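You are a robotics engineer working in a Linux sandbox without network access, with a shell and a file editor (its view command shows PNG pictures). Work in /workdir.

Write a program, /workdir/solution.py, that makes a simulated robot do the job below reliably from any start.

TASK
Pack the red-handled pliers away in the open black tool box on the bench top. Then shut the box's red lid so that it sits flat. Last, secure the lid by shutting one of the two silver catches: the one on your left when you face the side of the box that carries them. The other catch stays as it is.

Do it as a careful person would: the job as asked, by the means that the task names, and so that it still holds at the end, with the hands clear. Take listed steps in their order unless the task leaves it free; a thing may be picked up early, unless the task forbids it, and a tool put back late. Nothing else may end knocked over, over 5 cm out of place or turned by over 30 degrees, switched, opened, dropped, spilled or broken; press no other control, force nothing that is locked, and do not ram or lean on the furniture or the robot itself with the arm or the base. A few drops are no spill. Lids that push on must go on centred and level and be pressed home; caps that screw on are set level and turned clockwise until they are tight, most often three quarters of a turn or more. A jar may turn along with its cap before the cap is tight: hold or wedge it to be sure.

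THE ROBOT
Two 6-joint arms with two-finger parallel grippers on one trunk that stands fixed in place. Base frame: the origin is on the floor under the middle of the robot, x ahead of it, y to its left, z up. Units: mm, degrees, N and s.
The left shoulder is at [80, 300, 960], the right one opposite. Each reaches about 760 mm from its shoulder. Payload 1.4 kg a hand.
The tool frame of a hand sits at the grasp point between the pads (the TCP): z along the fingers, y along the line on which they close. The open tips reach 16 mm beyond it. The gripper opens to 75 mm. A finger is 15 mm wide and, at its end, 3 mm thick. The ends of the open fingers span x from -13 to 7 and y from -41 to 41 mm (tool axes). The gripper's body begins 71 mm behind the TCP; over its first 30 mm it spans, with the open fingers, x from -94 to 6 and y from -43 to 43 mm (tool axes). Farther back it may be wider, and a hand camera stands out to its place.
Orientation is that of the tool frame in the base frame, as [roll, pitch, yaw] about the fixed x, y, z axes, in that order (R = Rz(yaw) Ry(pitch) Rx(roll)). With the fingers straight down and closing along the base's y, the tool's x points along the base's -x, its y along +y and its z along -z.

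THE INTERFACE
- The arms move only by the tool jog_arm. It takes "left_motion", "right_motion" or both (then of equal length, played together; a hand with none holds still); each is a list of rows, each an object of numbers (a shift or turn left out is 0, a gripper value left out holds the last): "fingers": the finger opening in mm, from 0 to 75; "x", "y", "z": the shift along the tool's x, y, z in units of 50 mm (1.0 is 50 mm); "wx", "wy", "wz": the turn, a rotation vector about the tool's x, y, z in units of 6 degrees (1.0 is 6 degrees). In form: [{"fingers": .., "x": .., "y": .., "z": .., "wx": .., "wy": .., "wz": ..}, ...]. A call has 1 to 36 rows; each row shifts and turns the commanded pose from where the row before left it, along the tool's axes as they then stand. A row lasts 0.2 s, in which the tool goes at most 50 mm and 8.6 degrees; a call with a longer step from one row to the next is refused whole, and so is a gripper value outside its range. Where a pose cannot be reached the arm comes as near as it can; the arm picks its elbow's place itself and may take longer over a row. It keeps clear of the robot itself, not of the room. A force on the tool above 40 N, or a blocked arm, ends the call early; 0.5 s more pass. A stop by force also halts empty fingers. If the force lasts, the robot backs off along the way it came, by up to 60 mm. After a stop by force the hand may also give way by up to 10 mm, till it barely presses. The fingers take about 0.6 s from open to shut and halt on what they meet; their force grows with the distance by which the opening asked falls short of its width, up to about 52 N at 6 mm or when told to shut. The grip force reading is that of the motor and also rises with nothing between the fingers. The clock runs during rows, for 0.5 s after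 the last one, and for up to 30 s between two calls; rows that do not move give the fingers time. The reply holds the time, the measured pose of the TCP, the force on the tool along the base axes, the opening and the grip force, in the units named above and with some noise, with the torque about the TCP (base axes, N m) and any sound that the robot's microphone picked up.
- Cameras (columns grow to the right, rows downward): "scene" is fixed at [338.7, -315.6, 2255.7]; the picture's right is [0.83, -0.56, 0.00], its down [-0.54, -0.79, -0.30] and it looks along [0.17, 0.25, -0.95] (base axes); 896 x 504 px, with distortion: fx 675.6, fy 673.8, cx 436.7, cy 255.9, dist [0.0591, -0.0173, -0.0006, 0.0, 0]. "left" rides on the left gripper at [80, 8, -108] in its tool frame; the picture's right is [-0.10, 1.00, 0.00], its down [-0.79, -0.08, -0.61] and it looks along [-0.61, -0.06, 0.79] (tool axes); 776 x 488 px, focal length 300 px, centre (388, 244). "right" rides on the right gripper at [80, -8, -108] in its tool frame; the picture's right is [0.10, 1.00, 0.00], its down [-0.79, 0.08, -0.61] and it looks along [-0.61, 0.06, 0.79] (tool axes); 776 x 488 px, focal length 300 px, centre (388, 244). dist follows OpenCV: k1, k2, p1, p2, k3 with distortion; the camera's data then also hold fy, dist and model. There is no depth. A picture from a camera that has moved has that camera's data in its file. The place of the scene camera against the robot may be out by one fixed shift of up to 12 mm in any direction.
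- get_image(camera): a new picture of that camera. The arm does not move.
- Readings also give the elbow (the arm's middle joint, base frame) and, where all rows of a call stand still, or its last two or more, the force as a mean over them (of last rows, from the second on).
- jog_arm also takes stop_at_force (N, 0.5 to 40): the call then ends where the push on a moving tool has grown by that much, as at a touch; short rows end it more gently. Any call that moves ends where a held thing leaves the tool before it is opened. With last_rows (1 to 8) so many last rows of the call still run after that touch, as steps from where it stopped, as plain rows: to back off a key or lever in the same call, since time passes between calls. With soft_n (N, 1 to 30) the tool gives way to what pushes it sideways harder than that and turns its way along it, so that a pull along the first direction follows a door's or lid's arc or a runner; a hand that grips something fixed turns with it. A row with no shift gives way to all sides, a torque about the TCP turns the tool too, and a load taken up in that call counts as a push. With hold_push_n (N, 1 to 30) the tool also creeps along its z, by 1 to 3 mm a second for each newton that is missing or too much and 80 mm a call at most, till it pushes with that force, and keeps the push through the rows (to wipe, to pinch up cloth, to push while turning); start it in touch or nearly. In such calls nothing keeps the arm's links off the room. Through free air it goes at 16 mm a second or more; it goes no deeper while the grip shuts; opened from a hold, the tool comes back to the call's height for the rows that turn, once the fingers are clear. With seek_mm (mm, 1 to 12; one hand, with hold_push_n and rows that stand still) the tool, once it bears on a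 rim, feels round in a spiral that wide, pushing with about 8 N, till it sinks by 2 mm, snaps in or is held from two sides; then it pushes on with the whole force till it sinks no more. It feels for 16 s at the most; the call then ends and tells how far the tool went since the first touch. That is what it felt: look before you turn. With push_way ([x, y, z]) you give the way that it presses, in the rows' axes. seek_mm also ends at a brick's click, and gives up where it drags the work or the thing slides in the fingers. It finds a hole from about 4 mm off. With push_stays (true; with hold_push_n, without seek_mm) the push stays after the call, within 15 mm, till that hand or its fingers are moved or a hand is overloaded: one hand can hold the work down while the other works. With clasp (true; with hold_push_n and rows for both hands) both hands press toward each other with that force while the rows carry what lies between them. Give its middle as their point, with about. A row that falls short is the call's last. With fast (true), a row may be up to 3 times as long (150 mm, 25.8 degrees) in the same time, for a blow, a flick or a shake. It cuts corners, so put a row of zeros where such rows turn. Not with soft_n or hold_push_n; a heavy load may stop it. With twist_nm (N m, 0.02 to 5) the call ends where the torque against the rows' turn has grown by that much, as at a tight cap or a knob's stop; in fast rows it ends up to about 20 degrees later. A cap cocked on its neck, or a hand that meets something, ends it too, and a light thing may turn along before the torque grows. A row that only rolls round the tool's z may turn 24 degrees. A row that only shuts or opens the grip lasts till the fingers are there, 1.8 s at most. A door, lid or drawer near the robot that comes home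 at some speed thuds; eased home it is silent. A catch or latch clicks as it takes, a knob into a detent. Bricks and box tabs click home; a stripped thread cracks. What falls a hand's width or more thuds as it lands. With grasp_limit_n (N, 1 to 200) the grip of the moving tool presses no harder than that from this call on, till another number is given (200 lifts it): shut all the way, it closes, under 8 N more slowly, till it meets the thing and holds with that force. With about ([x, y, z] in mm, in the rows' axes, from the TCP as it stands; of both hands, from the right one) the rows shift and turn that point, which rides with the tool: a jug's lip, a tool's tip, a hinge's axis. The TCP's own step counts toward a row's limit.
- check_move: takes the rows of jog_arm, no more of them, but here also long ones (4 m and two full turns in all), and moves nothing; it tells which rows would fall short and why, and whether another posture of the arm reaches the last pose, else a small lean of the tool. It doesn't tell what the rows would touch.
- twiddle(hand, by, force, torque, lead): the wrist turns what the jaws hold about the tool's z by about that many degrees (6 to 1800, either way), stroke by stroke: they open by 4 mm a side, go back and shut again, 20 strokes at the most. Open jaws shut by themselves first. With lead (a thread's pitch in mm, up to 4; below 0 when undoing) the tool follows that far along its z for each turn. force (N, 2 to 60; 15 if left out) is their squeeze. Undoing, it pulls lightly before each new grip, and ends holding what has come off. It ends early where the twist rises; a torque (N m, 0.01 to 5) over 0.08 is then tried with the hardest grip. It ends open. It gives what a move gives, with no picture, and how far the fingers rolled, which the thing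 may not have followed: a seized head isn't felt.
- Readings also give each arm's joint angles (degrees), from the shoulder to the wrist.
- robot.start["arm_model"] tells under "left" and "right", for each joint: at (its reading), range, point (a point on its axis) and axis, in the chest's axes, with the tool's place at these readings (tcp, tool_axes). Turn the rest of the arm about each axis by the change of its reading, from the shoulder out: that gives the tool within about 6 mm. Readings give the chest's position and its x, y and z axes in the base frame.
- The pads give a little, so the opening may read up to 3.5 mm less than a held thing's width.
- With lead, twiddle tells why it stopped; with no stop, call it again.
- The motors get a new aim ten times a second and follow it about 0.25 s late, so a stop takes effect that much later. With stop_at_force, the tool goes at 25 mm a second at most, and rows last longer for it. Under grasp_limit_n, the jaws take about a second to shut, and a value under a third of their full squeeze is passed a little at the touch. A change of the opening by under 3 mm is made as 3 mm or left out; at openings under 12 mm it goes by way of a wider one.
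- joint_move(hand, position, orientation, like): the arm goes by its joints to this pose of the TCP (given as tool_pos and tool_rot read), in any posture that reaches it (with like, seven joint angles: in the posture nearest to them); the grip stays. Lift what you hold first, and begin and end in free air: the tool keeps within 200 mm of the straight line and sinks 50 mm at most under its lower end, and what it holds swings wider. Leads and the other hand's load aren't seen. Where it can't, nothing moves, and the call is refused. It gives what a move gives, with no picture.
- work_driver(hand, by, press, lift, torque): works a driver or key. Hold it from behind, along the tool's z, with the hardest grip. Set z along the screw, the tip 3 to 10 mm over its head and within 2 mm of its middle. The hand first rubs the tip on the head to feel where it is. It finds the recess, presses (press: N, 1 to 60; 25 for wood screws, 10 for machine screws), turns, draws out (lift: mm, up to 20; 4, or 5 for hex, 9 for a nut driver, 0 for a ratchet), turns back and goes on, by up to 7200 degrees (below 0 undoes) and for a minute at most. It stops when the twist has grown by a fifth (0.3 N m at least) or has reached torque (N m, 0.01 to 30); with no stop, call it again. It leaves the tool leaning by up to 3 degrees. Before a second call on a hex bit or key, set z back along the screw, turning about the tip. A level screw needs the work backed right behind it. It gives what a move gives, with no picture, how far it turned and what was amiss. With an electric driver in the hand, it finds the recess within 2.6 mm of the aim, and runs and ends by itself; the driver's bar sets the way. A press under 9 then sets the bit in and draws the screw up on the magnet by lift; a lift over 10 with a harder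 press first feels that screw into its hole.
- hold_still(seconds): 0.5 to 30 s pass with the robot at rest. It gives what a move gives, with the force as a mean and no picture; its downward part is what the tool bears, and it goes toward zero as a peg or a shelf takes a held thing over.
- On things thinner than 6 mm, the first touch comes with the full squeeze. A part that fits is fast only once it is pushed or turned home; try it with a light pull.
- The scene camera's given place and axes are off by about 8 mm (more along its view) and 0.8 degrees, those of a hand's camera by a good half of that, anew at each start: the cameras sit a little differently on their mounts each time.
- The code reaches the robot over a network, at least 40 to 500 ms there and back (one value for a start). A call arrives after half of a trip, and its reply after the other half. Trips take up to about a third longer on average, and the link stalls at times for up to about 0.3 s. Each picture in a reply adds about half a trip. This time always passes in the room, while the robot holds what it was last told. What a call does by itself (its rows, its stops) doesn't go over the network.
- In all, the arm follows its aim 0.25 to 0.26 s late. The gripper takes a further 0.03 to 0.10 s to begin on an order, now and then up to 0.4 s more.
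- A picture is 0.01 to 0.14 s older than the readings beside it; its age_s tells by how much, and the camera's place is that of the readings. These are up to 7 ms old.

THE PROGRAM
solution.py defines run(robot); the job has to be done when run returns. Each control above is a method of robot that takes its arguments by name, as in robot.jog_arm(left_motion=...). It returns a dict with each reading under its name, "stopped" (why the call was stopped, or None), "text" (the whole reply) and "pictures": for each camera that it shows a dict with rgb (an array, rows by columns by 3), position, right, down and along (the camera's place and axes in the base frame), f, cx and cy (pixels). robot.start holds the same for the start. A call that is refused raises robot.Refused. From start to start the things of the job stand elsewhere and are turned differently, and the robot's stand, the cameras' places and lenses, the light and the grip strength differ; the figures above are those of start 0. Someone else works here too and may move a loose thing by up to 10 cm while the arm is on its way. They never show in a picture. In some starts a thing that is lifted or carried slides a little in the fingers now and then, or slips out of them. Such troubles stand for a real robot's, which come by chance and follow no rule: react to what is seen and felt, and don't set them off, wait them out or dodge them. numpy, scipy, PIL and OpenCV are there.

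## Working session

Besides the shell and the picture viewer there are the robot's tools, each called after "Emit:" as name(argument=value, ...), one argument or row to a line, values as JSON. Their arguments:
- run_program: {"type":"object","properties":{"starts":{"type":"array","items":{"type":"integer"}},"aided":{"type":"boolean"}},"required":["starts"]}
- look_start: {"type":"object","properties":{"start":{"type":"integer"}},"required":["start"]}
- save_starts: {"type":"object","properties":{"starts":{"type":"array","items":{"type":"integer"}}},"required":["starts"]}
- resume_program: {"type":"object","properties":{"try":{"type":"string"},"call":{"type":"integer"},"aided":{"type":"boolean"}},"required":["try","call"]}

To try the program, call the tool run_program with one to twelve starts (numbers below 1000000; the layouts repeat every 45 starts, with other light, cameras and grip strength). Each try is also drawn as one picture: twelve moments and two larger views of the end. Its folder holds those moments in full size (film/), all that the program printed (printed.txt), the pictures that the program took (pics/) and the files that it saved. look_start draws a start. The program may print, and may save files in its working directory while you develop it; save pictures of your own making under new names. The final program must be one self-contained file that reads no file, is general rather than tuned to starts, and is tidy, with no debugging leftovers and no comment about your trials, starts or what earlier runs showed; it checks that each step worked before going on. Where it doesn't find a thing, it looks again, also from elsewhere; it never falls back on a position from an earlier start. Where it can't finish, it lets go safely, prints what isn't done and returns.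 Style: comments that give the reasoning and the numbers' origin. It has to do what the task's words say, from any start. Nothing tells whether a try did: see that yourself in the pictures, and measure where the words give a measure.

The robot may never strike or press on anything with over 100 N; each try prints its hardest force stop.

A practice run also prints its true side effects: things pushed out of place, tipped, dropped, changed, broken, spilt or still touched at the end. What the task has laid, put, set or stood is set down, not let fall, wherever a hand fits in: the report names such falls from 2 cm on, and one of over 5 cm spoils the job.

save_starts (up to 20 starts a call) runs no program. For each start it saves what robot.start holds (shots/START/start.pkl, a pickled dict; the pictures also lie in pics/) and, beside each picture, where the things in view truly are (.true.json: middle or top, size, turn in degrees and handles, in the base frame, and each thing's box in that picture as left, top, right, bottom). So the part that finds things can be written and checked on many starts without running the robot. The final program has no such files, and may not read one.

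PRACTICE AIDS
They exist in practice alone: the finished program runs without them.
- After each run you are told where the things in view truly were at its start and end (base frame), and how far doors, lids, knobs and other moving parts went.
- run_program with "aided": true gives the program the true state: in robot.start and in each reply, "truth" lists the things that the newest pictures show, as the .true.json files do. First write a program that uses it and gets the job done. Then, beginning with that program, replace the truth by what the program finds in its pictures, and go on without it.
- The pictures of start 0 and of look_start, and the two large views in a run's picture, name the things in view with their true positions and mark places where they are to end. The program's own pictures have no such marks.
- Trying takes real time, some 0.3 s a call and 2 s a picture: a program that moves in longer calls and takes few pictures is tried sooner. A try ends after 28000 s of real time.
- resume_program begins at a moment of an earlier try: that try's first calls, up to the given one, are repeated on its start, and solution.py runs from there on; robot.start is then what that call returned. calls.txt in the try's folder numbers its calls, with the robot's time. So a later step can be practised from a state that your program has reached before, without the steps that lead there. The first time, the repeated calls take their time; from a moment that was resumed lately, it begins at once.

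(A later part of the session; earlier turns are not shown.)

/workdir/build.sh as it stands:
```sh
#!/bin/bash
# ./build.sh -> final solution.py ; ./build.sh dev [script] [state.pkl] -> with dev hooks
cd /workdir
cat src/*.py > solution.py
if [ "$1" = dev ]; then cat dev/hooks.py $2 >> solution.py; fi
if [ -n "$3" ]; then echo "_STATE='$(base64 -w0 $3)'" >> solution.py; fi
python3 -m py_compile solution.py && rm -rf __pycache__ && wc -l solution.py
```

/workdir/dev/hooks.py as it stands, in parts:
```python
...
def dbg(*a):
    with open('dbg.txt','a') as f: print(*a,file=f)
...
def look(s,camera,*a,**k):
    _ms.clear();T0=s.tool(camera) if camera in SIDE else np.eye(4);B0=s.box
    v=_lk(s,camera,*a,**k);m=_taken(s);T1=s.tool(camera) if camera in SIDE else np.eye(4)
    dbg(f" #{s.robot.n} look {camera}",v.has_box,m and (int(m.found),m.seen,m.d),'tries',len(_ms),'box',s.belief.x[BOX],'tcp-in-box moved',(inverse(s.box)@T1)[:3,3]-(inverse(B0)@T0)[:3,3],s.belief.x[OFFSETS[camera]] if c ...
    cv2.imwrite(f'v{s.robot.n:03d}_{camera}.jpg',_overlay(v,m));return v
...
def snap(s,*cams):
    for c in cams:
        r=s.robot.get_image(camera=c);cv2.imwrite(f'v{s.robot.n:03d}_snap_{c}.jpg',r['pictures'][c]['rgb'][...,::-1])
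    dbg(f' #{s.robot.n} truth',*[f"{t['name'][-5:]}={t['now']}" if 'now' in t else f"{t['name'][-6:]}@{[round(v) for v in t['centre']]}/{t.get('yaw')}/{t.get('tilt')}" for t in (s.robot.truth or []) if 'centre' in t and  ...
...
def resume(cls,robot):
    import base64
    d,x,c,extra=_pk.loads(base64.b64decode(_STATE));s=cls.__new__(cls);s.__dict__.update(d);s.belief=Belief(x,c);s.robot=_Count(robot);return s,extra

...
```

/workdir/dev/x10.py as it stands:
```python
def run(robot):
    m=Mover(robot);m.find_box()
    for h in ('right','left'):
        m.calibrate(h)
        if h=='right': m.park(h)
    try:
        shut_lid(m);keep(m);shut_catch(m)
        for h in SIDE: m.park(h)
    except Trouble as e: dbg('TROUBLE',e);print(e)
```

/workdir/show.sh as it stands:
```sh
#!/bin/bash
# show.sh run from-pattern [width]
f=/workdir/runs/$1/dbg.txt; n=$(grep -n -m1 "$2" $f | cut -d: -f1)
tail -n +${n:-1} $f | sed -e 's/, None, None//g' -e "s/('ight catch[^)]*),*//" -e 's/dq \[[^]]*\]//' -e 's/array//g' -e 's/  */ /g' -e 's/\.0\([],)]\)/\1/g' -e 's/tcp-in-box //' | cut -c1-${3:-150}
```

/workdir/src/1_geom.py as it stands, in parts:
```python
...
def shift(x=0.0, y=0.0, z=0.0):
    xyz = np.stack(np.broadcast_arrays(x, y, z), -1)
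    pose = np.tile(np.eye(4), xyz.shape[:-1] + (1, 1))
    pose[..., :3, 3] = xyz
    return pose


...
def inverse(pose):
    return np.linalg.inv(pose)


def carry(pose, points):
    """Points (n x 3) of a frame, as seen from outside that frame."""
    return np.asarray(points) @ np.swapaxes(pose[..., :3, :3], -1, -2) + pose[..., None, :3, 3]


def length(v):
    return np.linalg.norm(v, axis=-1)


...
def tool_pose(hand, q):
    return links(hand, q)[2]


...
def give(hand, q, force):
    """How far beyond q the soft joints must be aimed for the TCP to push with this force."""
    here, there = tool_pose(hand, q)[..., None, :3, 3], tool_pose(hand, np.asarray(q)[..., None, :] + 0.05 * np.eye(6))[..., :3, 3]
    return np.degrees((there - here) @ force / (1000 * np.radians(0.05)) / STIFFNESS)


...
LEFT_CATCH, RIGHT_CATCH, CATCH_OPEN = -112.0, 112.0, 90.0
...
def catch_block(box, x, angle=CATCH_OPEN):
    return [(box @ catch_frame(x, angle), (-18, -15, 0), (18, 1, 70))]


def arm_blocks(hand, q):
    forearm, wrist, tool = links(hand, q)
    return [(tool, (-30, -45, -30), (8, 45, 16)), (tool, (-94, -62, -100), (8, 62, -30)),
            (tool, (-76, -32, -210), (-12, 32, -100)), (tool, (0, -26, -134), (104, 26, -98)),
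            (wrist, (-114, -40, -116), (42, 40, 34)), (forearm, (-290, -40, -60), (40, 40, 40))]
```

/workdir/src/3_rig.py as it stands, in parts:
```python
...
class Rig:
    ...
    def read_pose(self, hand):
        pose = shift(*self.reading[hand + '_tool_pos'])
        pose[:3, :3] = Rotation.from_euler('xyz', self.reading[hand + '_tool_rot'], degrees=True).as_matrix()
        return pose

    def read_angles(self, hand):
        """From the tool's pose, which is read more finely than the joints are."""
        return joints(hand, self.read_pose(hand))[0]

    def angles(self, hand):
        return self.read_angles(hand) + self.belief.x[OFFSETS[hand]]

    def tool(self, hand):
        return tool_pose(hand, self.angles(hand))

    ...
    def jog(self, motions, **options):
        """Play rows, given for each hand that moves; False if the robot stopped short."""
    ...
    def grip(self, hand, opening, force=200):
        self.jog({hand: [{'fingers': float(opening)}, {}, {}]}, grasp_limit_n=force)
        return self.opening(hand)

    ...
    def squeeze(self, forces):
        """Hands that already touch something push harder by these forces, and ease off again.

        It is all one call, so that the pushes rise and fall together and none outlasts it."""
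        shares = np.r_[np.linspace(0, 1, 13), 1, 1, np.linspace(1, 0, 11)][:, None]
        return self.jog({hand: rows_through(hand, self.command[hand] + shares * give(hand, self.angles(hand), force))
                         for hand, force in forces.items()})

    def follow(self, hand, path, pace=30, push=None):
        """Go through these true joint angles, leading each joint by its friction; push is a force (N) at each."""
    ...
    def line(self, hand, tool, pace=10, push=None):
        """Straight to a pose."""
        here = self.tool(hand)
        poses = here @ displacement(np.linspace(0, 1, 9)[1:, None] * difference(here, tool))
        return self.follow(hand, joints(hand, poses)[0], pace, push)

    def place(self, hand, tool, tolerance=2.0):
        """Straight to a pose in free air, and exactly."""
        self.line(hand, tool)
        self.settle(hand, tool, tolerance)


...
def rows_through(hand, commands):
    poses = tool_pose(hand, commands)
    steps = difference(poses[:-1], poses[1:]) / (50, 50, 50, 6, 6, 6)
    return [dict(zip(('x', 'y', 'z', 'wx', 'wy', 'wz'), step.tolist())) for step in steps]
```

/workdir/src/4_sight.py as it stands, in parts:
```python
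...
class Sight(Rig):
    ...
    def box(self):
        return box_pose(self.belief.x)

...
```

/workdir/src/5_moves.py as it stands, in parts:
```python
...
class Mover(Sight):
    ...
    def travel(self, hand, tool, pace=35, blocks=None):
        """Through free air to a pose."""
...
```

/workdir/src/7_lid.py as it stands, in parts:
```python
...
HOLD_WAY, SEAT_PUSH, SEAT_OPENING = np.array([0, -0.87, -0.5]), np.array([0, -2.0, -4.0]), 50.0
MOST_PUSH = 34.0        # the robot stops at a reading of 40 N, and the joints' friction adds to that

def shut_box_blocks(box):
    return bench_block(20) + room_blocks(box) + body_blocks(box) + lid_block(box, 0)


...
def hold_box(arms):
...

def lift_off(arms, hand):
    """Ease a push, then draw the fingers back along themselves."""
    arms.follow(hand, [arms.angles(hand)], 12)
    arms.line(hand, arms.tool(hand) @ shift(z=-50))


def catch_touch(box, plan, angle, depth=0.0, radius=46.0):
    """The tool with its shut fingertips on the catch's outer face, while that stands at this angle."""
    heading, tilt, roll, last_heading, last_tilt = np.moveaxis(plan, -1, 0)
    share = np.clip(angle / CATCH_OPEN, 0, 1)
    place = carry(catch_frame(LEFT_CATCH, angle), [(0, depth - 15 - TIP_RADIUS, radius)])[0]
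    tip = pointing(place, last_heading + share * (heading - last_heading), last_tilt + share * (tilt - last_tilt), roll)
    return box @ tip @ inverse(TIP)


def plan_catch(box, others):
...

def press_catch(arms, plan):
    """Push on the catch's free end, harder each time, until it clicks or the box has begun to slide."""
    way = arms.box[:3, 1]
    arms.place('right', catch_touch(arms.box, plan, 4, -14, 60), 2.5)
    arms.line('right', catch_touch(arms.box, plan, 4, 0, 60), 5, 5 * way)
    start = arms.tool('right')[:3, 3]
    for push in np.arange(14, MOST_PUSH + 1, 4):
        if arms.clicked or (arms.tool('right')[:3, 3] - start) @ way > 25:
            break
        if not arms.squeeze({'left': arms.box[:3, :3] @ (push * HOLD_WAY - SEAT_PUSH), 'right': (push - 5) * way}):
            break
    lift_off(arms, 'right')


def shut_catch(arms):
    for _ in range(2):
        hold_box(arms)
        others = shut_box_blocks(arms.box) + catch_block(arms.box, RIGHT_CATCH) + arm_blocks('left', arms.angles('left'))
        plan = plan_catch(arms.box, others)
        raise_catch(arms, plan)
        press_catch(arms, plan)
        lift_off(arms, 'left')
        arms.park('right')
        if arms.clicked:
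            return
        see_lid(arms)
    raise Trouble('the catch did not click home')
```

```bash
cd /workdir && ls runs/028_start22/state*; grep -n "" runs/028_start22/calls.txt | sed -n 38,46p | cut -c1-120; cat > dev/x13.py <<'E'
def run(robot):
    m,_=resume(Mover,robot);hold_box(m)
    others=shut_box_blocks(m.box)+catch_block(m.box,RIGHT_CATCH)+arm_blocks('left',m.angles('left'))
    plan=plan_catch(m.box,others);way=m.box[:3,1];R=m.box[:3,:3]
    T=shift(*(-45*m.box[:3,0]))@catch_touch(m.box,plan,0,19,55)
    m.grip('right',0);m.travel('right',T@shift(z=-60));m.look('right');m.place('right',T@shift(z=-12));m.line('right',T,5,5*way)
    for up,dwell,f in [(12,0,26),(12,0,30),(12,0,34),(6,0,26),(6,0,30),(6,0,34),(6,1,30),(20,0,34)]:
        sh=np.r_[np.linspace(0,1,up+1),[1]*dwell,np.linspace(1,0,min(up,10)+1)[1:]][:,None]
        F={'left':R@(f*HOLD_WAY-SEAT_PUSH),'right':(f-5)*way}
        top={h:m.command[h]+give(h,m.angles(h),F[h]) for h in F}
        info=[(h,top[h]-m.read_angles(h),(tool_pose(h,top[h])-m.read_pose(h))[:3,3]) for h in F];t0=m.reading['clock']
        ok=m.jog({h:rows_through(h,m.command[h]+sh*give(h,m.angles(h),F[h])) for h in F})
        dbg('PULSE',up,dwell,f,ok,round(m.reading['clock']-t0,1),*info[1],'|',*info[0],m.reading['right_wrist_force'])
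        if not ok:
            m.follow('left',[m.angles('left')],8,R@SEAT_PUSH);m.follow('right',[m.angles('right')],8,5*way)
    snap(m,'scene','right');lift_off(m,'right');lift_off(m,'left')
E
./build.sh dev dev/x13.py runs/028_start22/state_40.pkl
```

```text
runs/028_start22/state_40.pkl
38:38 97.1 s jog_arm
39:39 97.4 s get_image
40:40 97.8 s get_image
41:41 100.2 s jog_arm
42:42 103.7 s jog_arm
43:43 103.8 s get_image
44:44 106.2 s jog_arm
45:45 108.8 s jog_arm
46:46 108.9 s get_image
1253 solution.py
```

```bash
cd /workdir && timeout 200 python3 dev/sim.py 22; grep -c PULSE /tmp/dry/dbg.txt
```

```text
22 dry ok 2.6
8
```

Emit:
resume_program(
  try="028_start22",
  call=40,
  aided=true,
)

```text
start 22: the program ran to its end; ended at 186 s after 45 calls; force stops 0; side effects: none; picture: runs/029_start22/film.png
truly, at the start (base frame, mm): pliers middle [670.0, -185.0, 868.0], turned -127.0 degrees; tool box top [707.0, 194.0, 863.0], turned 18.0 degrees; tool box lid middle [654.0, 361.0, 1078.0], turned to 105.0 degrees (shut 0.0, open 105.0); tool box left catch middle [643.0, 24.0, 939.0], turned to 90.0 degrees (shut 0.0, open 90.0); oily hose clamp middle [680.0, -376.0, 866.0], turned 0.0 degrees; oily hose clamp middle [680.0, -506.0, 866.0], turned 0.0 degrees; rubber mallet middle [650.0, 550.0, 889.0], turned -80.0 degrees; greasy bearing middle [600.0, -650.0, 866.0], turned 0.0 degrees; tool box middle [707.0, 194.0, 921.0], turned 18.0 degrees
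truly, at the end (base frame, mm): pliers middle [670.0, -185.0, 868.0], turned -127.0 degrees; tool box lid middle [704.0, 190.0, 1026.0], turned to -0.0 degrees (shut 0.0, open 105.0); tool box left catch middle [628.0, 28.0, 939.0], turned to 90.0 degrees (shut 0.0, open 90.0); tool box middle [703.0, 194.0, 921.0], turned 14.0 degrees; rubber mallet middle [650.0, 550.0, 889.0], turned -80.0 degrees; tool box right catch middle [846.0, 81.0, 939.0], turned to 90.0 degrees (shut 0.0, open 90.0); oily hose clamp middle [680.0, -376.0, 866.0], turned 0.0 degrees; steel angle bracket middle [860.0, 498.0, 885.0], turned -70.0 degrees
truly, parts that move: tool box lid turns from 0 (shut) to 105 (open) degrees: 105 at the start, -0 to 105 on the way, -0 at the end; tool box left catch turns from 0 (shut) to 90 (open) degrees: 90 at the start, 90 to 90 on the way, 90 at the end; tool box right catch turns from 0 (shut) to 90 (open) degrees: 90 at the start, 90 to 90 on the way, 90 at the end
```

```bash
cd /workdir && grep -E "PULSE|STOP|truth" runs/029_start22/dbg.txt | sed 's/\. / /g; s/  */ /g' | cut -c1-230
```

```text
 #9 truth pliers@[670, -185, 868]/-127.0/1 x lid=-0.0 catch=90.0 ol box@[707, 193, 921]/18.0/0
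 #16 ['left', 'right'] STOP/TEXT stopped in row 13 (right hand): the arm was blocked; the commanded pose is now the measured one []
PULSE 12 0 26 False 3.2 right [12.1 1 -0.4 -0.6 -5.7 1.2] [-96.1 100.5 -5.5] | left [ 7.6 4.1 3.1 -0.7 -3.3 1 ] [-13.8 -73.2 -39.7] [2.0, -0.9, 0.4]
 #19 ['left', 'right'] STOP/TEXT stopped in row 12 (right hand): the arm was blocked; the commanded pose is now the measured one []
PULSE 12 0 30 False 3.0 right [13 0.1 -0.3 0.6 -9.7 1.1] [-115.5 102.7 0.3] | left [ 8.9 5.4 2.6 -0.1 -4.1 1.5] [-16.9 -85.8 -46.1] [0.3, -2.1, 0.4]
 #22 ['left', 'right'] STOP/TEXT stopped in row 11 (right hand): the arm was blocked; the commanded pose is now the measured one []
PULSE 12 0 34 False 2.7 right [ 14.8 0 -0.3 0.6 -11.8 1.1] [-135.7 114.3 0.2] | left [10.2 6.3 2.5 0.4 -4.9 1.6] [-21.6 -97.8 -51.4] [-3.9, -4.0, 1.0]
 #25 ['left', 'right'] STOP/TEXT stopped in row 8 (right hand): the arm was blocked; the commanded pose is now the measured one []
PULSE 6 0 26 False 2.1 right [11.3 -0 -0.2 0.6 -9.4 0.4] [-103.1 92.1 -0.3] | left [ 7.7 4.4 2.6 -0.3 -4.1 1.1] [-14.2 -75.7 -39.2] [2.7, -2.0, 1.1]
 #28 ['left', 'right'] STOP/TEXT stopped in row 7 (right hand): the arm was blocked; the commanded pose is now the measured one []
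PULSE 6 0 30 False 2.0 right [ 13.1 0.1 -0.7 1.3 -11.5 0.7] [-122.1 104.6 -0.6] | left [ 8.9 5.6 2.2 0.2 -4.9 1.7] [-17.4 -87.4 -45 ] [-4.3, -3.8, -0.1]
 #31 ['left', 'right'] STOP/TEXT stopped in row 7 (right hand): the arm was blocked; the commanded pose is now the measured one []
PULSE 6 0 34 False 1.8 right [ 14.9 0 -0 0 -13.4 1.4] [-142.7 114.5 -1.6] | left [10.2 6.1 3 0.4 -5.8 1.8] [-23 -99.9 -50.4] [-8.2, -3.9, 0.1]
 #34 ['left', 'right'] STOP/TEXT stopped in row 7 (right hand): the arm was blocked; the commanded pose is now the measured one []
PULSE 6 1 30 False 2.0 right [ 13.1 0 -0.2 0.3 -12.2 0.7] [-125.9 103.9 -2.3] | left [ 9 5.4 2.5 0.5 -5.3 1.7] [-19.2 -89.4 -43.9] [-7.0, -4.4, 0.6]
 #37 ['left', 'right'] STOP/TEXT stopped in row 16 (right hand): the arm was blocked; the commanded pose is now the measured one []
PULSE 20 0 34 False 3.7 right [ 14.7 0.2 -0.2 -0.1 -14.2 1.3] [-144.5 112.7 -3.1] | left [ 9.9 6.3 1.8 0.7 -6 1.8] [-20.2 -98 -46.6] [-1.8, -2.4, -0.2]
 #41 truth pliers@[670, -185, 868]/-127.0/1 x lid=-0.0 catch=90.0 ol box@[703, 194, 921]/14.0/0
```

```bash
cd /workdir
python3 - <<'E'
s=open('src/3_rig.py').read()
s=s.replace("shares = np.r_[np.linspace(0, 1, 13), 1, 1, np.linspace(1, 0, 11)][:, None]","shares = np.r_[np.linspace(0, 1, 7), 1, np.linspace(1, 0, 7)][:, None]")
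open('src/3_rig.py','w').write(s)
s=open('src/7_lid.py').read()
a=s.index('def lift_off');b=s.index('def catch_touch')
s=s[:a]+'''def lift_off(arms, hand):
    """Ease a push, then draw the fingers back along themselves."""
    clear = arms.tool(hand) @ shift(z=-50)
    for _ in range(3):      # the robot stops once if it takes the lid for a held thing that slips
        if arms.follow(hand, [arms.angles(hand)], 12) and arms.line(hand, clear):
            break


'''+s[b:]
a=s.index('def press_catch');b=s.index('def shut_catch')
s=s[:a]+'''def press_catch(arms, plan):
    """Push on the catch's free end, harder each time, until it clicks."""
    way, touch = arms.box[:3, 1], catch_touch(arms.box, plan, 4, 0, CATCH_TAB)
    arms.place('right', catch_touch(arms.box, plan, 4, -14, CATCH_TAB), 1.5)
    arms.line('right', touch, 5, 1.5 * way)
    arms.follow('right', [arms.angles('right')], 8, 5 * way)
    dbg('TIP', carry(inverse(arms.box) @ arms.tool('right'), [(0, 0, 16)]))
    for push in (15, 21, MOST_PUSH):
        if arms.clicked or length((arms.tool('right') - touch)[:3, 3]) > 25:
            break
        if not arms.squeeze({'left': arms.box[:3, :3] @ (push * HOLD_WAY - SEAT_PUSH), 'right': (push - 5) * way}):
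            break
    lift_off(arms, 'right')


'''+s[b:]
s=s.replace("MOST_PUSH = 34.0 ","CATCH_TAB = 63.0        # from the pivot; the catch ends at 70\nMOST_PUSH = 34.0 ")
open('src/7_lid.py','w').write(s)
E
./build.sh dev dev/x10.py && timeout 500 python3 dev/sim.py 20 29
```

```text
1249 solution.py
the catch did not click home
20 dry ok 9.9
the catch did not click home
29 dry ok 11.2
```

Emit:
run_program(
  starts=[22,67,112,19,25,14],
  aided=true,
)

```text
start 22: the program ran to its end; ended at 157 s after 67 calls; force stops 0; side effects: none; picture: runs/030_start22/film.png
truly, at the start (base frame, mm): pliers middle [670.0, -185.0, 868.0], turned -127.0 degrees; tool box top [707.0, 194.0, 863.0], turned 18.0 degrees; tool box lid middle [654.0, 361.0, 1078.0], turned to 105.0 degrees (shut 0.0, open 105.0); tool box left catch middle [643.0, 24.0, 939.0], turned to 90.0 degrees (shut 0.0, open 90.0); oily hose clamp middle [680.0, -376.0, 866.0], turned 0.0 degrees; oily hose clamp middle [680.0, -506.0, 866.0], turned 0.0 degrees; rubber mallet middle [650.0, 550.0, 889.0], turned -80.0 degrees; greasy bearing middle [600.0, -650.0, 866.0], turned 0.0 degrees; tool box middle [707.0, 194.0, 921.0], turned 18.0 degrees
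truly, at the end (base frame, mm): pliers middle [670.0, -185.0, 868.0], turned -127.0 degrees; tool box lid middle [708.0, 190.0, 1026.0], turned to -0.0 degrees (shut 0.0, open 105.0); tool box left catch middle [637.0, 46.0, 986.0], turned to 0.0 degrees (shut 0.0, open 90.0); oily hose clamp middle [680.0, -376.0, 866.0], turned 0.0 degrees; rubber mallet middle [650.0, 550.0, 889.0], turned -80.0 degrees
truly, parts that move: tool box lid turns from 0 (shut) to 105 (open) degrees: 105 at the start, -0 to 105 on the way, -0 at the end; tool box left catch turns from 0 (shut) to 90 (open) degrees: 90 at the start, -0 to 90 on the way, 0 at the end; tool box right catch turns from 0 (shut) to 90 (open) degrees: 90 at the start, 90 to 90 on the way, 90 at the end

start 67: the program ran to its end; ended at 158 s after 69 calls; force stops 0; side effects: none; picture: runs/030_start67/film.png
truly, at the start (base frame, mm): pliers middle [670.0, -185.0, 868.0], turned -127.0 degrees; tool box top [707.0, 194.0, 863.0], turned 18.0 degrees; tool box lid middle [654.0, 361.0, 1078.0], turned to 105.0 degrees (shut 0.0, open 105.0); tool box left catch middle [643.0, 24.0, 939.0], turned to 90.0 degrees (shut 0.0, open 90.0); oily hose clamp middle [680.0, -376.0, 866.0], turned 0.0 degrees; oily hose clamp middle [680.0, -506.0, 866.0], turned 0.0 degrees; rubber mallet middle [650.0, 550.0, 889.0], turned -80.0 degrees; tool box middle [707.0, 194.0, 921.0], turned 18.0 degrees
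truly, at the end (base frame, mm): pliers middle [670.0, -185.0, 868.0], turned -127.0 degrees; tool box lid middle [708.0, 190.0, 1026.0], turned to -0.0 degrees (shut 0.0, open 105.0); tool box left catch middle [636.0, 45.0, 986.0], turned to 0.0 degrees (shut 0.0, open 90.0); rubber mallet middle [650.0, 550.0, 889.0], turned -80.0 degrees; oily hose clamp middle [680.0, -376.0, 866.0], turned 0.0 degrees
truly, parts that move: tool box lid turns from 0 (shut) to 105 (open) degrees: 105 at the start, -0 to 105 on the way, -0 at the end; tool box left catch turns from 0 (shut) to 90 (open) degrees: 90 at the start, -0 to 90 on the way, 0 at the end; tool box right catch turns from 0 (shut) to 90 (open) degrees: 90 at the start, 90 to 90 on the way, 90 at the end

start 112: the program ran to its end; ended at 156 s after 63 calls; force stops 0; side effects: none; picture: runs/030_start112/film.png
truly, at the start (base frame, mm): pliers middle [670.0, -185.0, 868.0], turned -127.0 degrees; tool box top [707.0, 194.0, 863.0], turned 18.0 degrees; tool box lid middle [654.0, 361.0, 1078.0], turned to 105.0 degrees (shut 0.0, open 105.0); tool box left catch middle [643.0, 24.0, 939.0], turned to 90.0 degrees (shut 0.0, open 90.0); oily hose clamp middle [680.0, -376.0, 866.0], turned 0.0 degrees; oily hose clamp middle [680.0, -506.0, 866.0], turned 0.0 degrees; rubber mallet middle [650.0, 550.0, 889.0], turned -80.0 degrees; greasy bearing middle [600.0, -650.0, 866.0], turned 0.0 degrees; tool box middle [707.0, 194.0, 921.0], turned 18.0 degrees
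truly, at the end (base frame, mm): pliers middle [670.0, -185.0, 868.0], turned -127.0 degrees; tool box lid middle [708.0, 190.0, 1026.0], turned to -0.0 degrees (shut 0.0, open 105.0); tool box left catch middle [636.0, 46.0, 986.0], turned to 0.0 degrees (shut 0.0, open 90.0); rubber mallet middle [650.0, 550.0, 889.0], turned -80.0 degrees; oily hose clamp middle [680.0, -376.0, 866.0], turned 0.0 degrees
truly, parts that move: tool box lid turns from 0 (shut) to 105 (open) degrees: 105 at the start, -0 to 105 on the way, -0 at the end; tool box left catch turns from 0 (shut) to 90 (open) degrees: 90 at the start, -0 to 90 on the way, 0 at the end; tool box right catch turns from 0 (shut) to 90 (open) degrees: 90 at the start, 90 to 90 on the way, 90 at the end

start 19: the program ran to its end; ended at 153 s after 67 calls; force stops 0; side effects: none; picture: runs/030_start19/film.png
truly, at the start (base frame, mm): pliers middle [759.0, -187.0, 868.0], turned 122.0 degrees; tool box top [682.0, 131.0, 863.0], turned 22.0 degrees; tool box lid middle [617.0, 294.0, 1078.0], turned to 105.0 degrees (shut 0.0, open 105.0); tool box left catch middle [630.0, -43.0, 939.0], turned to 90.0 degrees (shut 0.0, open 90.0); oily hose clamp middle [630.0, -376.0, 866.0], turned 0.0 degrees; oily hose clamp middle [630.0, -506.0, 866.0], turned 0.0 degrees; rubber mallet middle [600.0, 550.0, 889.0], turned -80.0 degrees; tool box middle [682.0, 131.0, 921.0], turned 22.0 degrees
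truly, at the end (base frame, mm): pliers middle [759.0, -187.0, 868.0], turned 122.0 degrees; tool box lid middle [684.0, 127.0, 1026.0], turned to -0.0 degrees (shut 0.0, open 105.0); tool box left catch middle [623.0, -23.0, 986.0], turned to 0.0 degrees (shut 0.0, open 90.0); rubber mallet middle [600.0, 550.0, 889.0], turned -80.0 degrees; oily hose clamp middle [630.0, -376.0, 866.0], turned 0.0 degrees; oily hose clamp middle [630.0, -506.0, 866.0], turned 0.0 degrees; greasy bearing middle [550.0, -650.0, 866.0], turned 0.0 degrees
truly, parts that move: tool box lid turns from 0 (shut) to 105 (open) degrees: 105 at the start, -0 to 105 on the way, -0 at the end; tool box left catch turns from 0 (shut) to 90 (open) degrees: 90 at the start, -0 to 90 on the way, 0 at the end; tool box right catch turns from 0 (shut) to 90 (open) degrees: 90 at the start, 90 to 90 on the way, 90 at the end

start 25: the program ran to its end; ended at 144 s after 63 calls; force stops 0; side effects: none; picture: runs/030_start25/film.png
truly, at the start (base frame, mm): pliers middle [584.0, -216.0, 868.0], turned 120.0 degrees; tool box top [701.0, 96.0, 863.0], turned 21.0 degrees; tool box lid middle [639.0, 260.0, 1078.0], turned to 105.0 degrees (shut 0.0, open 105.0); tool box left catch middle [646.0, -77.0, 939.0], turned to 90.0 degrees (shut 0.0, open 90.0); rubber mallet middle [600.0, 500.0, 889.0], turned -80.0 degrees; oily hose clamp middle [630.0, -426.0, 866.0], turned 0.0 degrees; oily hose clamp middle [630.0, -556.0, 866.0], turned 0.0 degrees; tool box middle [701.0, 96.0, 921.0], turned 21.0 degrees
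truly, at the end (base frame, mm): pliers middle [584.0, -216.0, 868.0], turned 120.0 degrees; tool box lid middle [702.0, 92.0, 1026.0], turned to -0.0 degrees (shut 0.0, open 105.0); tool box left catch middle [638.0, -56.0, 986.0], turned to 0.0 degrees (shut 0.0, open 90.0); rubber mallet middle [600.0, 500.0, 889.0], turned -80.0 degrees; oily hose clamp middle [630.0, -556.0, 866.0], turned 0.0 degrees
truly, parts that move: tool box lid turns from 0 (shut) to 105 (open) degrees: 105 at the start, -0 to 105 on the way, -0 at the end; tool box left catch turns from 0 (shut) to 90 (open) degrees: 90 at the start, -0 to 90 on the way, 0 at the end; tool box right catch turns from 0 (shut) to 90 (open) degrees: 90 at the start, 90 to 90 on the way, 90 at the end

start 14: the program ran to its end; ended at 143 s after 65 calls; force stops 0; side effects: none; picture: runs/030_start14/film.png
truly, at the start (base frame, mm): pliers middle [585.0, -245.0, 868.0], turned -61.0 degrees; tool box top [723.0, 64.0, 863.0], turned 2.0 degrees; tool box lid middle [717.0, 239.0, 1078.0], turned to 105.0 degrees (shut 0.0, open 105.0); tool box left catch middle [616.0, -82.0, 939.0], turned to 90.0 degrees (shut 0.0, open 90.0); rubber mallet middle [650.0, 500.0, 889.0], turned -80.0 degrees; oily hose clamp middle [680.0, -426.0, 866.0], turned 0.0 degrees; oily hose clamp middle [680.0, -556.0, 866.0], turned 0.0 degrees; tool box middle [723.0, 64.0, 921.0], turned 2.0 degrees
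truly, at the end (base frame, mm): pliers middle [585.0, -245.0, 868.0], turned -61.0 degrees; tool box lid middle [723.0, 60.0, 1026.0], turned to -0.0 degrees (shut 0.0, open 105.0); tool box left catch middle [615.0, -60.0, 986.0], turned to 0.0 degrees (shut 0.0, open 90.0); rubber mallet middle [650.0, 500.0, 889.0], turned -80.0 degrees
truly, parts that move: tool box lid turns from 0 (shut) to 105 (open) degrees: 105 at the start, -0 to 105 on the way, -0 at the end; tool box left catch turns from 0 (shut) to 90 (open) degrees: 90 at the start, -0 to 90 on the way, 0 at the end; tool box right catch turns from 0 (shut) to 90 (open) degrees: 90 at the start, 90 to 90 on the way, 90 at the end
```

```bash
cd /workdir && for s in 22 67 112 19 25 14; do echo "--- $s"; ./show.sh 030_start$s "== press_catch" 150 | grep -E "squeeze|STOP|TIP|TROUBLE" | sed -e 's/pliers@[^ ]* [^ ]* [^ ]* x//' -e 's/; the commanded pose is now the measured one//' -e "s/('left'[^)]*))//"; done
```

```text
--- 22
TIP [[-111.8 -131.6 149.9]]
 #57 squeeze  ('right', 10, ([-111.9, -131.4, 150.2]))
 #58 squeeze  ('right', 16, ([-111.7, -131.3, 150.2]))
 #59 ['left', 'right'] STOP/TEXT stopped in row 7 (right hand): the arm was blocked ['heard: click']
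 #59 squeeze  ('right', 29, ([-110. , -128.4, 150.6]))
--- 67
TIP [[-112.2 -132.8 145.1]]
 #59 squeeze  ('right', 10, ([-111.8, -132.7, 144.9]))
 #60 ['left', 'right'] STOP/TEXT None ['heard: click']
 #60 squeeze  ('right', 16, ([-112. , -129.9, 145.7]))
 #64 ['left'] STOP/TEXT stopped in row 5 (left hand): the held thing left the tool []
--- 112
TIP [[-112. -133. 156.]]
 #54 squeeze  ('right', 10, ([-112.3, -132.5, 156.2]))
 #55 ['left', 'right'] STOP/TEXT None ['heard: click']
 #55 squeeze  ('right', 16, ([-112.1, -129.2, 157.6]))
--- 19
TIP [[-110.5 -130.9 149.1]]
 #57 squeeze  ('right', 10, ([-110.5, -130.6, 149.1]))
 #58 ['left', 'right'] STOP/TEXT None ['heard: click']
 #58 squeeze  ('right', 16, ([-110.5, -127.9, 150.8]))
 #62 ['left'] STOP/TEXT stopped in row 5 (left hand): the held thing left the tool []
--- 25
TIP [[-111.8 -131.1 145.4]]
 #53 squeeze  ('right', 10, ([-111.7, -131. , 145.6]))
 #54 squeeze  ('right', 16, ([-111.8, -130.7, 145.8]))
 #55 ['left', 'right'] STOP/TEXT stopped in row 7 (right hand): the arm was blocked ['heard: click']
 #55 squeeze  ('right', 29, ([-107.1, -126.6, 143.8]))
--- 14
TIP [[-113.1 -127.5 154.4]]
 #56 ['left', 'right'] STOP/TEXT None ['heard: click']
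 #56 squeeze  ('right', 10, ([-112.9, -124.3, 155.8]))
 #60 ['left'] STOP/TEXT stopped in row 5 (left hand): the held thing left the tool []
```

```bash
cd /workdir && for s in 67 25 22; do sed -n '/== press_catch/,/TIP/p' runs/030_start$s/dbg.txt | sed 's/\. / /g; s/  */ /g' | cut -c1-170; done; for s in 22 67 112 19 25 14; do grep -E "box@" runs/030_start$s/dbg.txt | sed -n 2p | sed 's/.*lid=/lid=/'; done
```

```text
== press_catch #51
 #52 t=121 r to [ 652.1 11.6 1010.8] err [-0.7 1.1 -6.5] dq [ 0.1 -0 1.1 -0.2 0.1 -0.1] F [7.4, 2.0, -0.9] w 0.0 
 #56 settle 4x err [-0.5 -0.7 -4.3]
 #57 t=131 r to [ 647.8 24.9 1011.8] err [ 0.7 -6.2 -6.6] dq [-0.6 0.4 0.2 0.6 -0.9 0.2] F [3.2, -3.0, -0.6] w 0.0 ('push', [-0.0, 1.0, 0.0])
 #58 t=133 r to [ 648.5 18.6 1005.2] err [-2.1 0.9 -0.5] dq [ 0.1 -0.8 1.8 -1.2 -0.1 0.3] F [3.7, -3.9, 0.3] w 0.0 ('push', [-2.0, 5.0, 0.0])
TIP [[-112.2 -132.8 145.1]]
== press_catch #48
 #49 t=114 r to [ 646.9 -90.1 1011.2] err [1.5 1.3 2.7] dq [ 0.1 0.9 -2.7 2.2 0.2 -0.4] F [-7.4, -0.6, -0.6] w 0.0 
 #50 settle 1x err [-0.2 0.4 -0.6]
 #51 t=117 r to [ 641.9 -77.1 1012.2] err [-0.1 -4.5 -6.2] dq [-0.5 0.8 -0.4 0.8 -0.8 -0.1] F [18.1, -0.7, -1.2] w 0.0 ('push', [-1.0, 1.0, 0.0])
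 #52 t=119 r to [ 641.8 -81.6 1006 ] err [-1.2 0.9 -0.3] dq [ 0.1 -0.3 0.3 0.9 0.1 -0.4] F [-1.1, -4.7, -1.0] w 0.0 ('push', [-2.0, 5.0, 0.0])
TIP [[-111.8 -131.1 145.4]]
== press_catch #49
 #50 t=121 r to [ 651.5 12.3 1010.1] err [ -0.1 2 -11.3] dq [ 0.2 1.2 0.1 -0.8 0 0.2] F [-0.2, 1.0, -2.0] w 0.0 
 #54 settle 4x err [-0.6 0.1 -2.9]
 #55 t=129 r to [ 647.2 25.6 1011.1] err [ 0.3 -5.2 -2.1] dq [-0.5 0.6 -0.8 0.3 -1.1 0.1] F [5.7, -1.6, -0.4] w 0.0 ('push', [-0.0, 1.0, 0.0])
 #56 t=131 r to [ 647.5 20.4 1009 ] err [-1.5 1.1 -0.5] dq [ 0.1 -0.5 0.7 0.6 -0 -0.2] F [-10.8, -7.2, -0.1] w 0.0 ('push', [-2.0, 5.0, 0.0])
TIP [[-111.8 -131.6 149.9]]
lid=-0.0 catch=90.0 ol box@[707, 194, 921]/17.0/0
lid=-0.0 catch=90.0 ol box@[707, 194, 921]/17.0/0
lid=-0.0 catch=90.0 ol box@[707, 194, 921]/17.0/0
lid=-0.0 catch=90.0 ol box@[682, 131, 921]/22.0/0
lid=-0.0 catch=90.0 ol box@[701, 96, 921]/21.0/0
lid=-0.0 catch=90.0 ol box@[723, 64, 921]/2.0/0
```

```bash
cd /workdir && python3 - <<'E'
s=open('src/7_lid.py').read()
a=s.index('def press_catch');b=s.index("    for push in (15, 21")
s=s[:a]+'''def press_catch(arms, plan):
    """Push on the catch's free end, harder each time, until it clicks."""
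    way, touch, aim = arms.box[:3, 1], catch_touch(arms.box, plan, 4, -3, CATCH_TAB), CATCH_TAB
    for _ in range(4):      # leverage counts, so a touch that comes out low or high is made again
        arms.line('right', catch_touch(arms.box, plan, 4, -16, aim))
        arms.line('right', catch_touch(arms.box, plan, 4, -3, aim), 5, 1.5 * way)
        miss = (touch - arms.tool('right'))[2, 3]
        if abs(miss) < 2.5:
            break
        aim += 0.8 * miss
    arms.follow('right', [arms.angles('right')], 8, 5 * way)
'''+s[b:]
open('src/7_lid.py','w').write(s)
E
cat dev/t29.py | head -30; python3 dev/t29.py; python3 -c "
import cv2;print(cv2.imread('/tmp/lay.png').shape)"
```

```text
exec(open('/workdir/dev/base.py').read())
S=0.5
def px(p): p=np.atleast_2d(p);return np.c_[(150-p[:,1])*S,(860-p[:,0])*S].astype(np.int32)
tiles=[]
for s in range(30):
    T=things(s);b=truebox(T);B=lying(b,BENCH);p=truepliers(T);im=np.full((210,370,3),255,np.uint8)
    cv2.polylines(im,[px(carry(B,[(-200,-104,0),(200,-104,0),(200,104,0),(-200,104,0)]))],True,(0,0,0),1)
    for x in (-112,112): cv2.polylines(im,[px(carry(B,[(x-18,-104,0),(x+18,-104,0),(x+18,-177,0),(x-18,-177,0)]))],True,(120,120,120),1)
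    if p is not None:
        for c,r in zip(carry(lying(p,0),PLIERS_BALLS[:,:3]),PLIERS_BALLS[:,3]): cv2.circle(im,tuple(px(c)[0].tolist()),int(r*S+1),(0,0,255) if r==7 else (60,60,60),-1)
    for t in T:
        if 'clamp' in t['name']: cv2.circle(im,tuple(px(t['centre'])[0].tolist()),int(44*S),(255,0,0),1);edge=t['centre'][0]-150
    cv2.line(im,tuple(px((edge,200))[0].tolist()),tuple(px((edge,-700))[0].tolist()),(0,150,0),1)
    cv2.circle(im,tuple(px((60,-300))[0].tolist()),int(670*S),(200,0,200),1)
    cv2.putText(im,str(s),(3,15),0,.55,(0,0,0),2);cv2.rectangle(im,(0,0),(369,209),(0,0,0),1);tiles.append(im)
cv2.imwrite('/tmp/lay.png',np.vstack([np.hstack(tiles[i:i+5]) for i in range(0,30,5)]))
(1260, 1850, 3)
```

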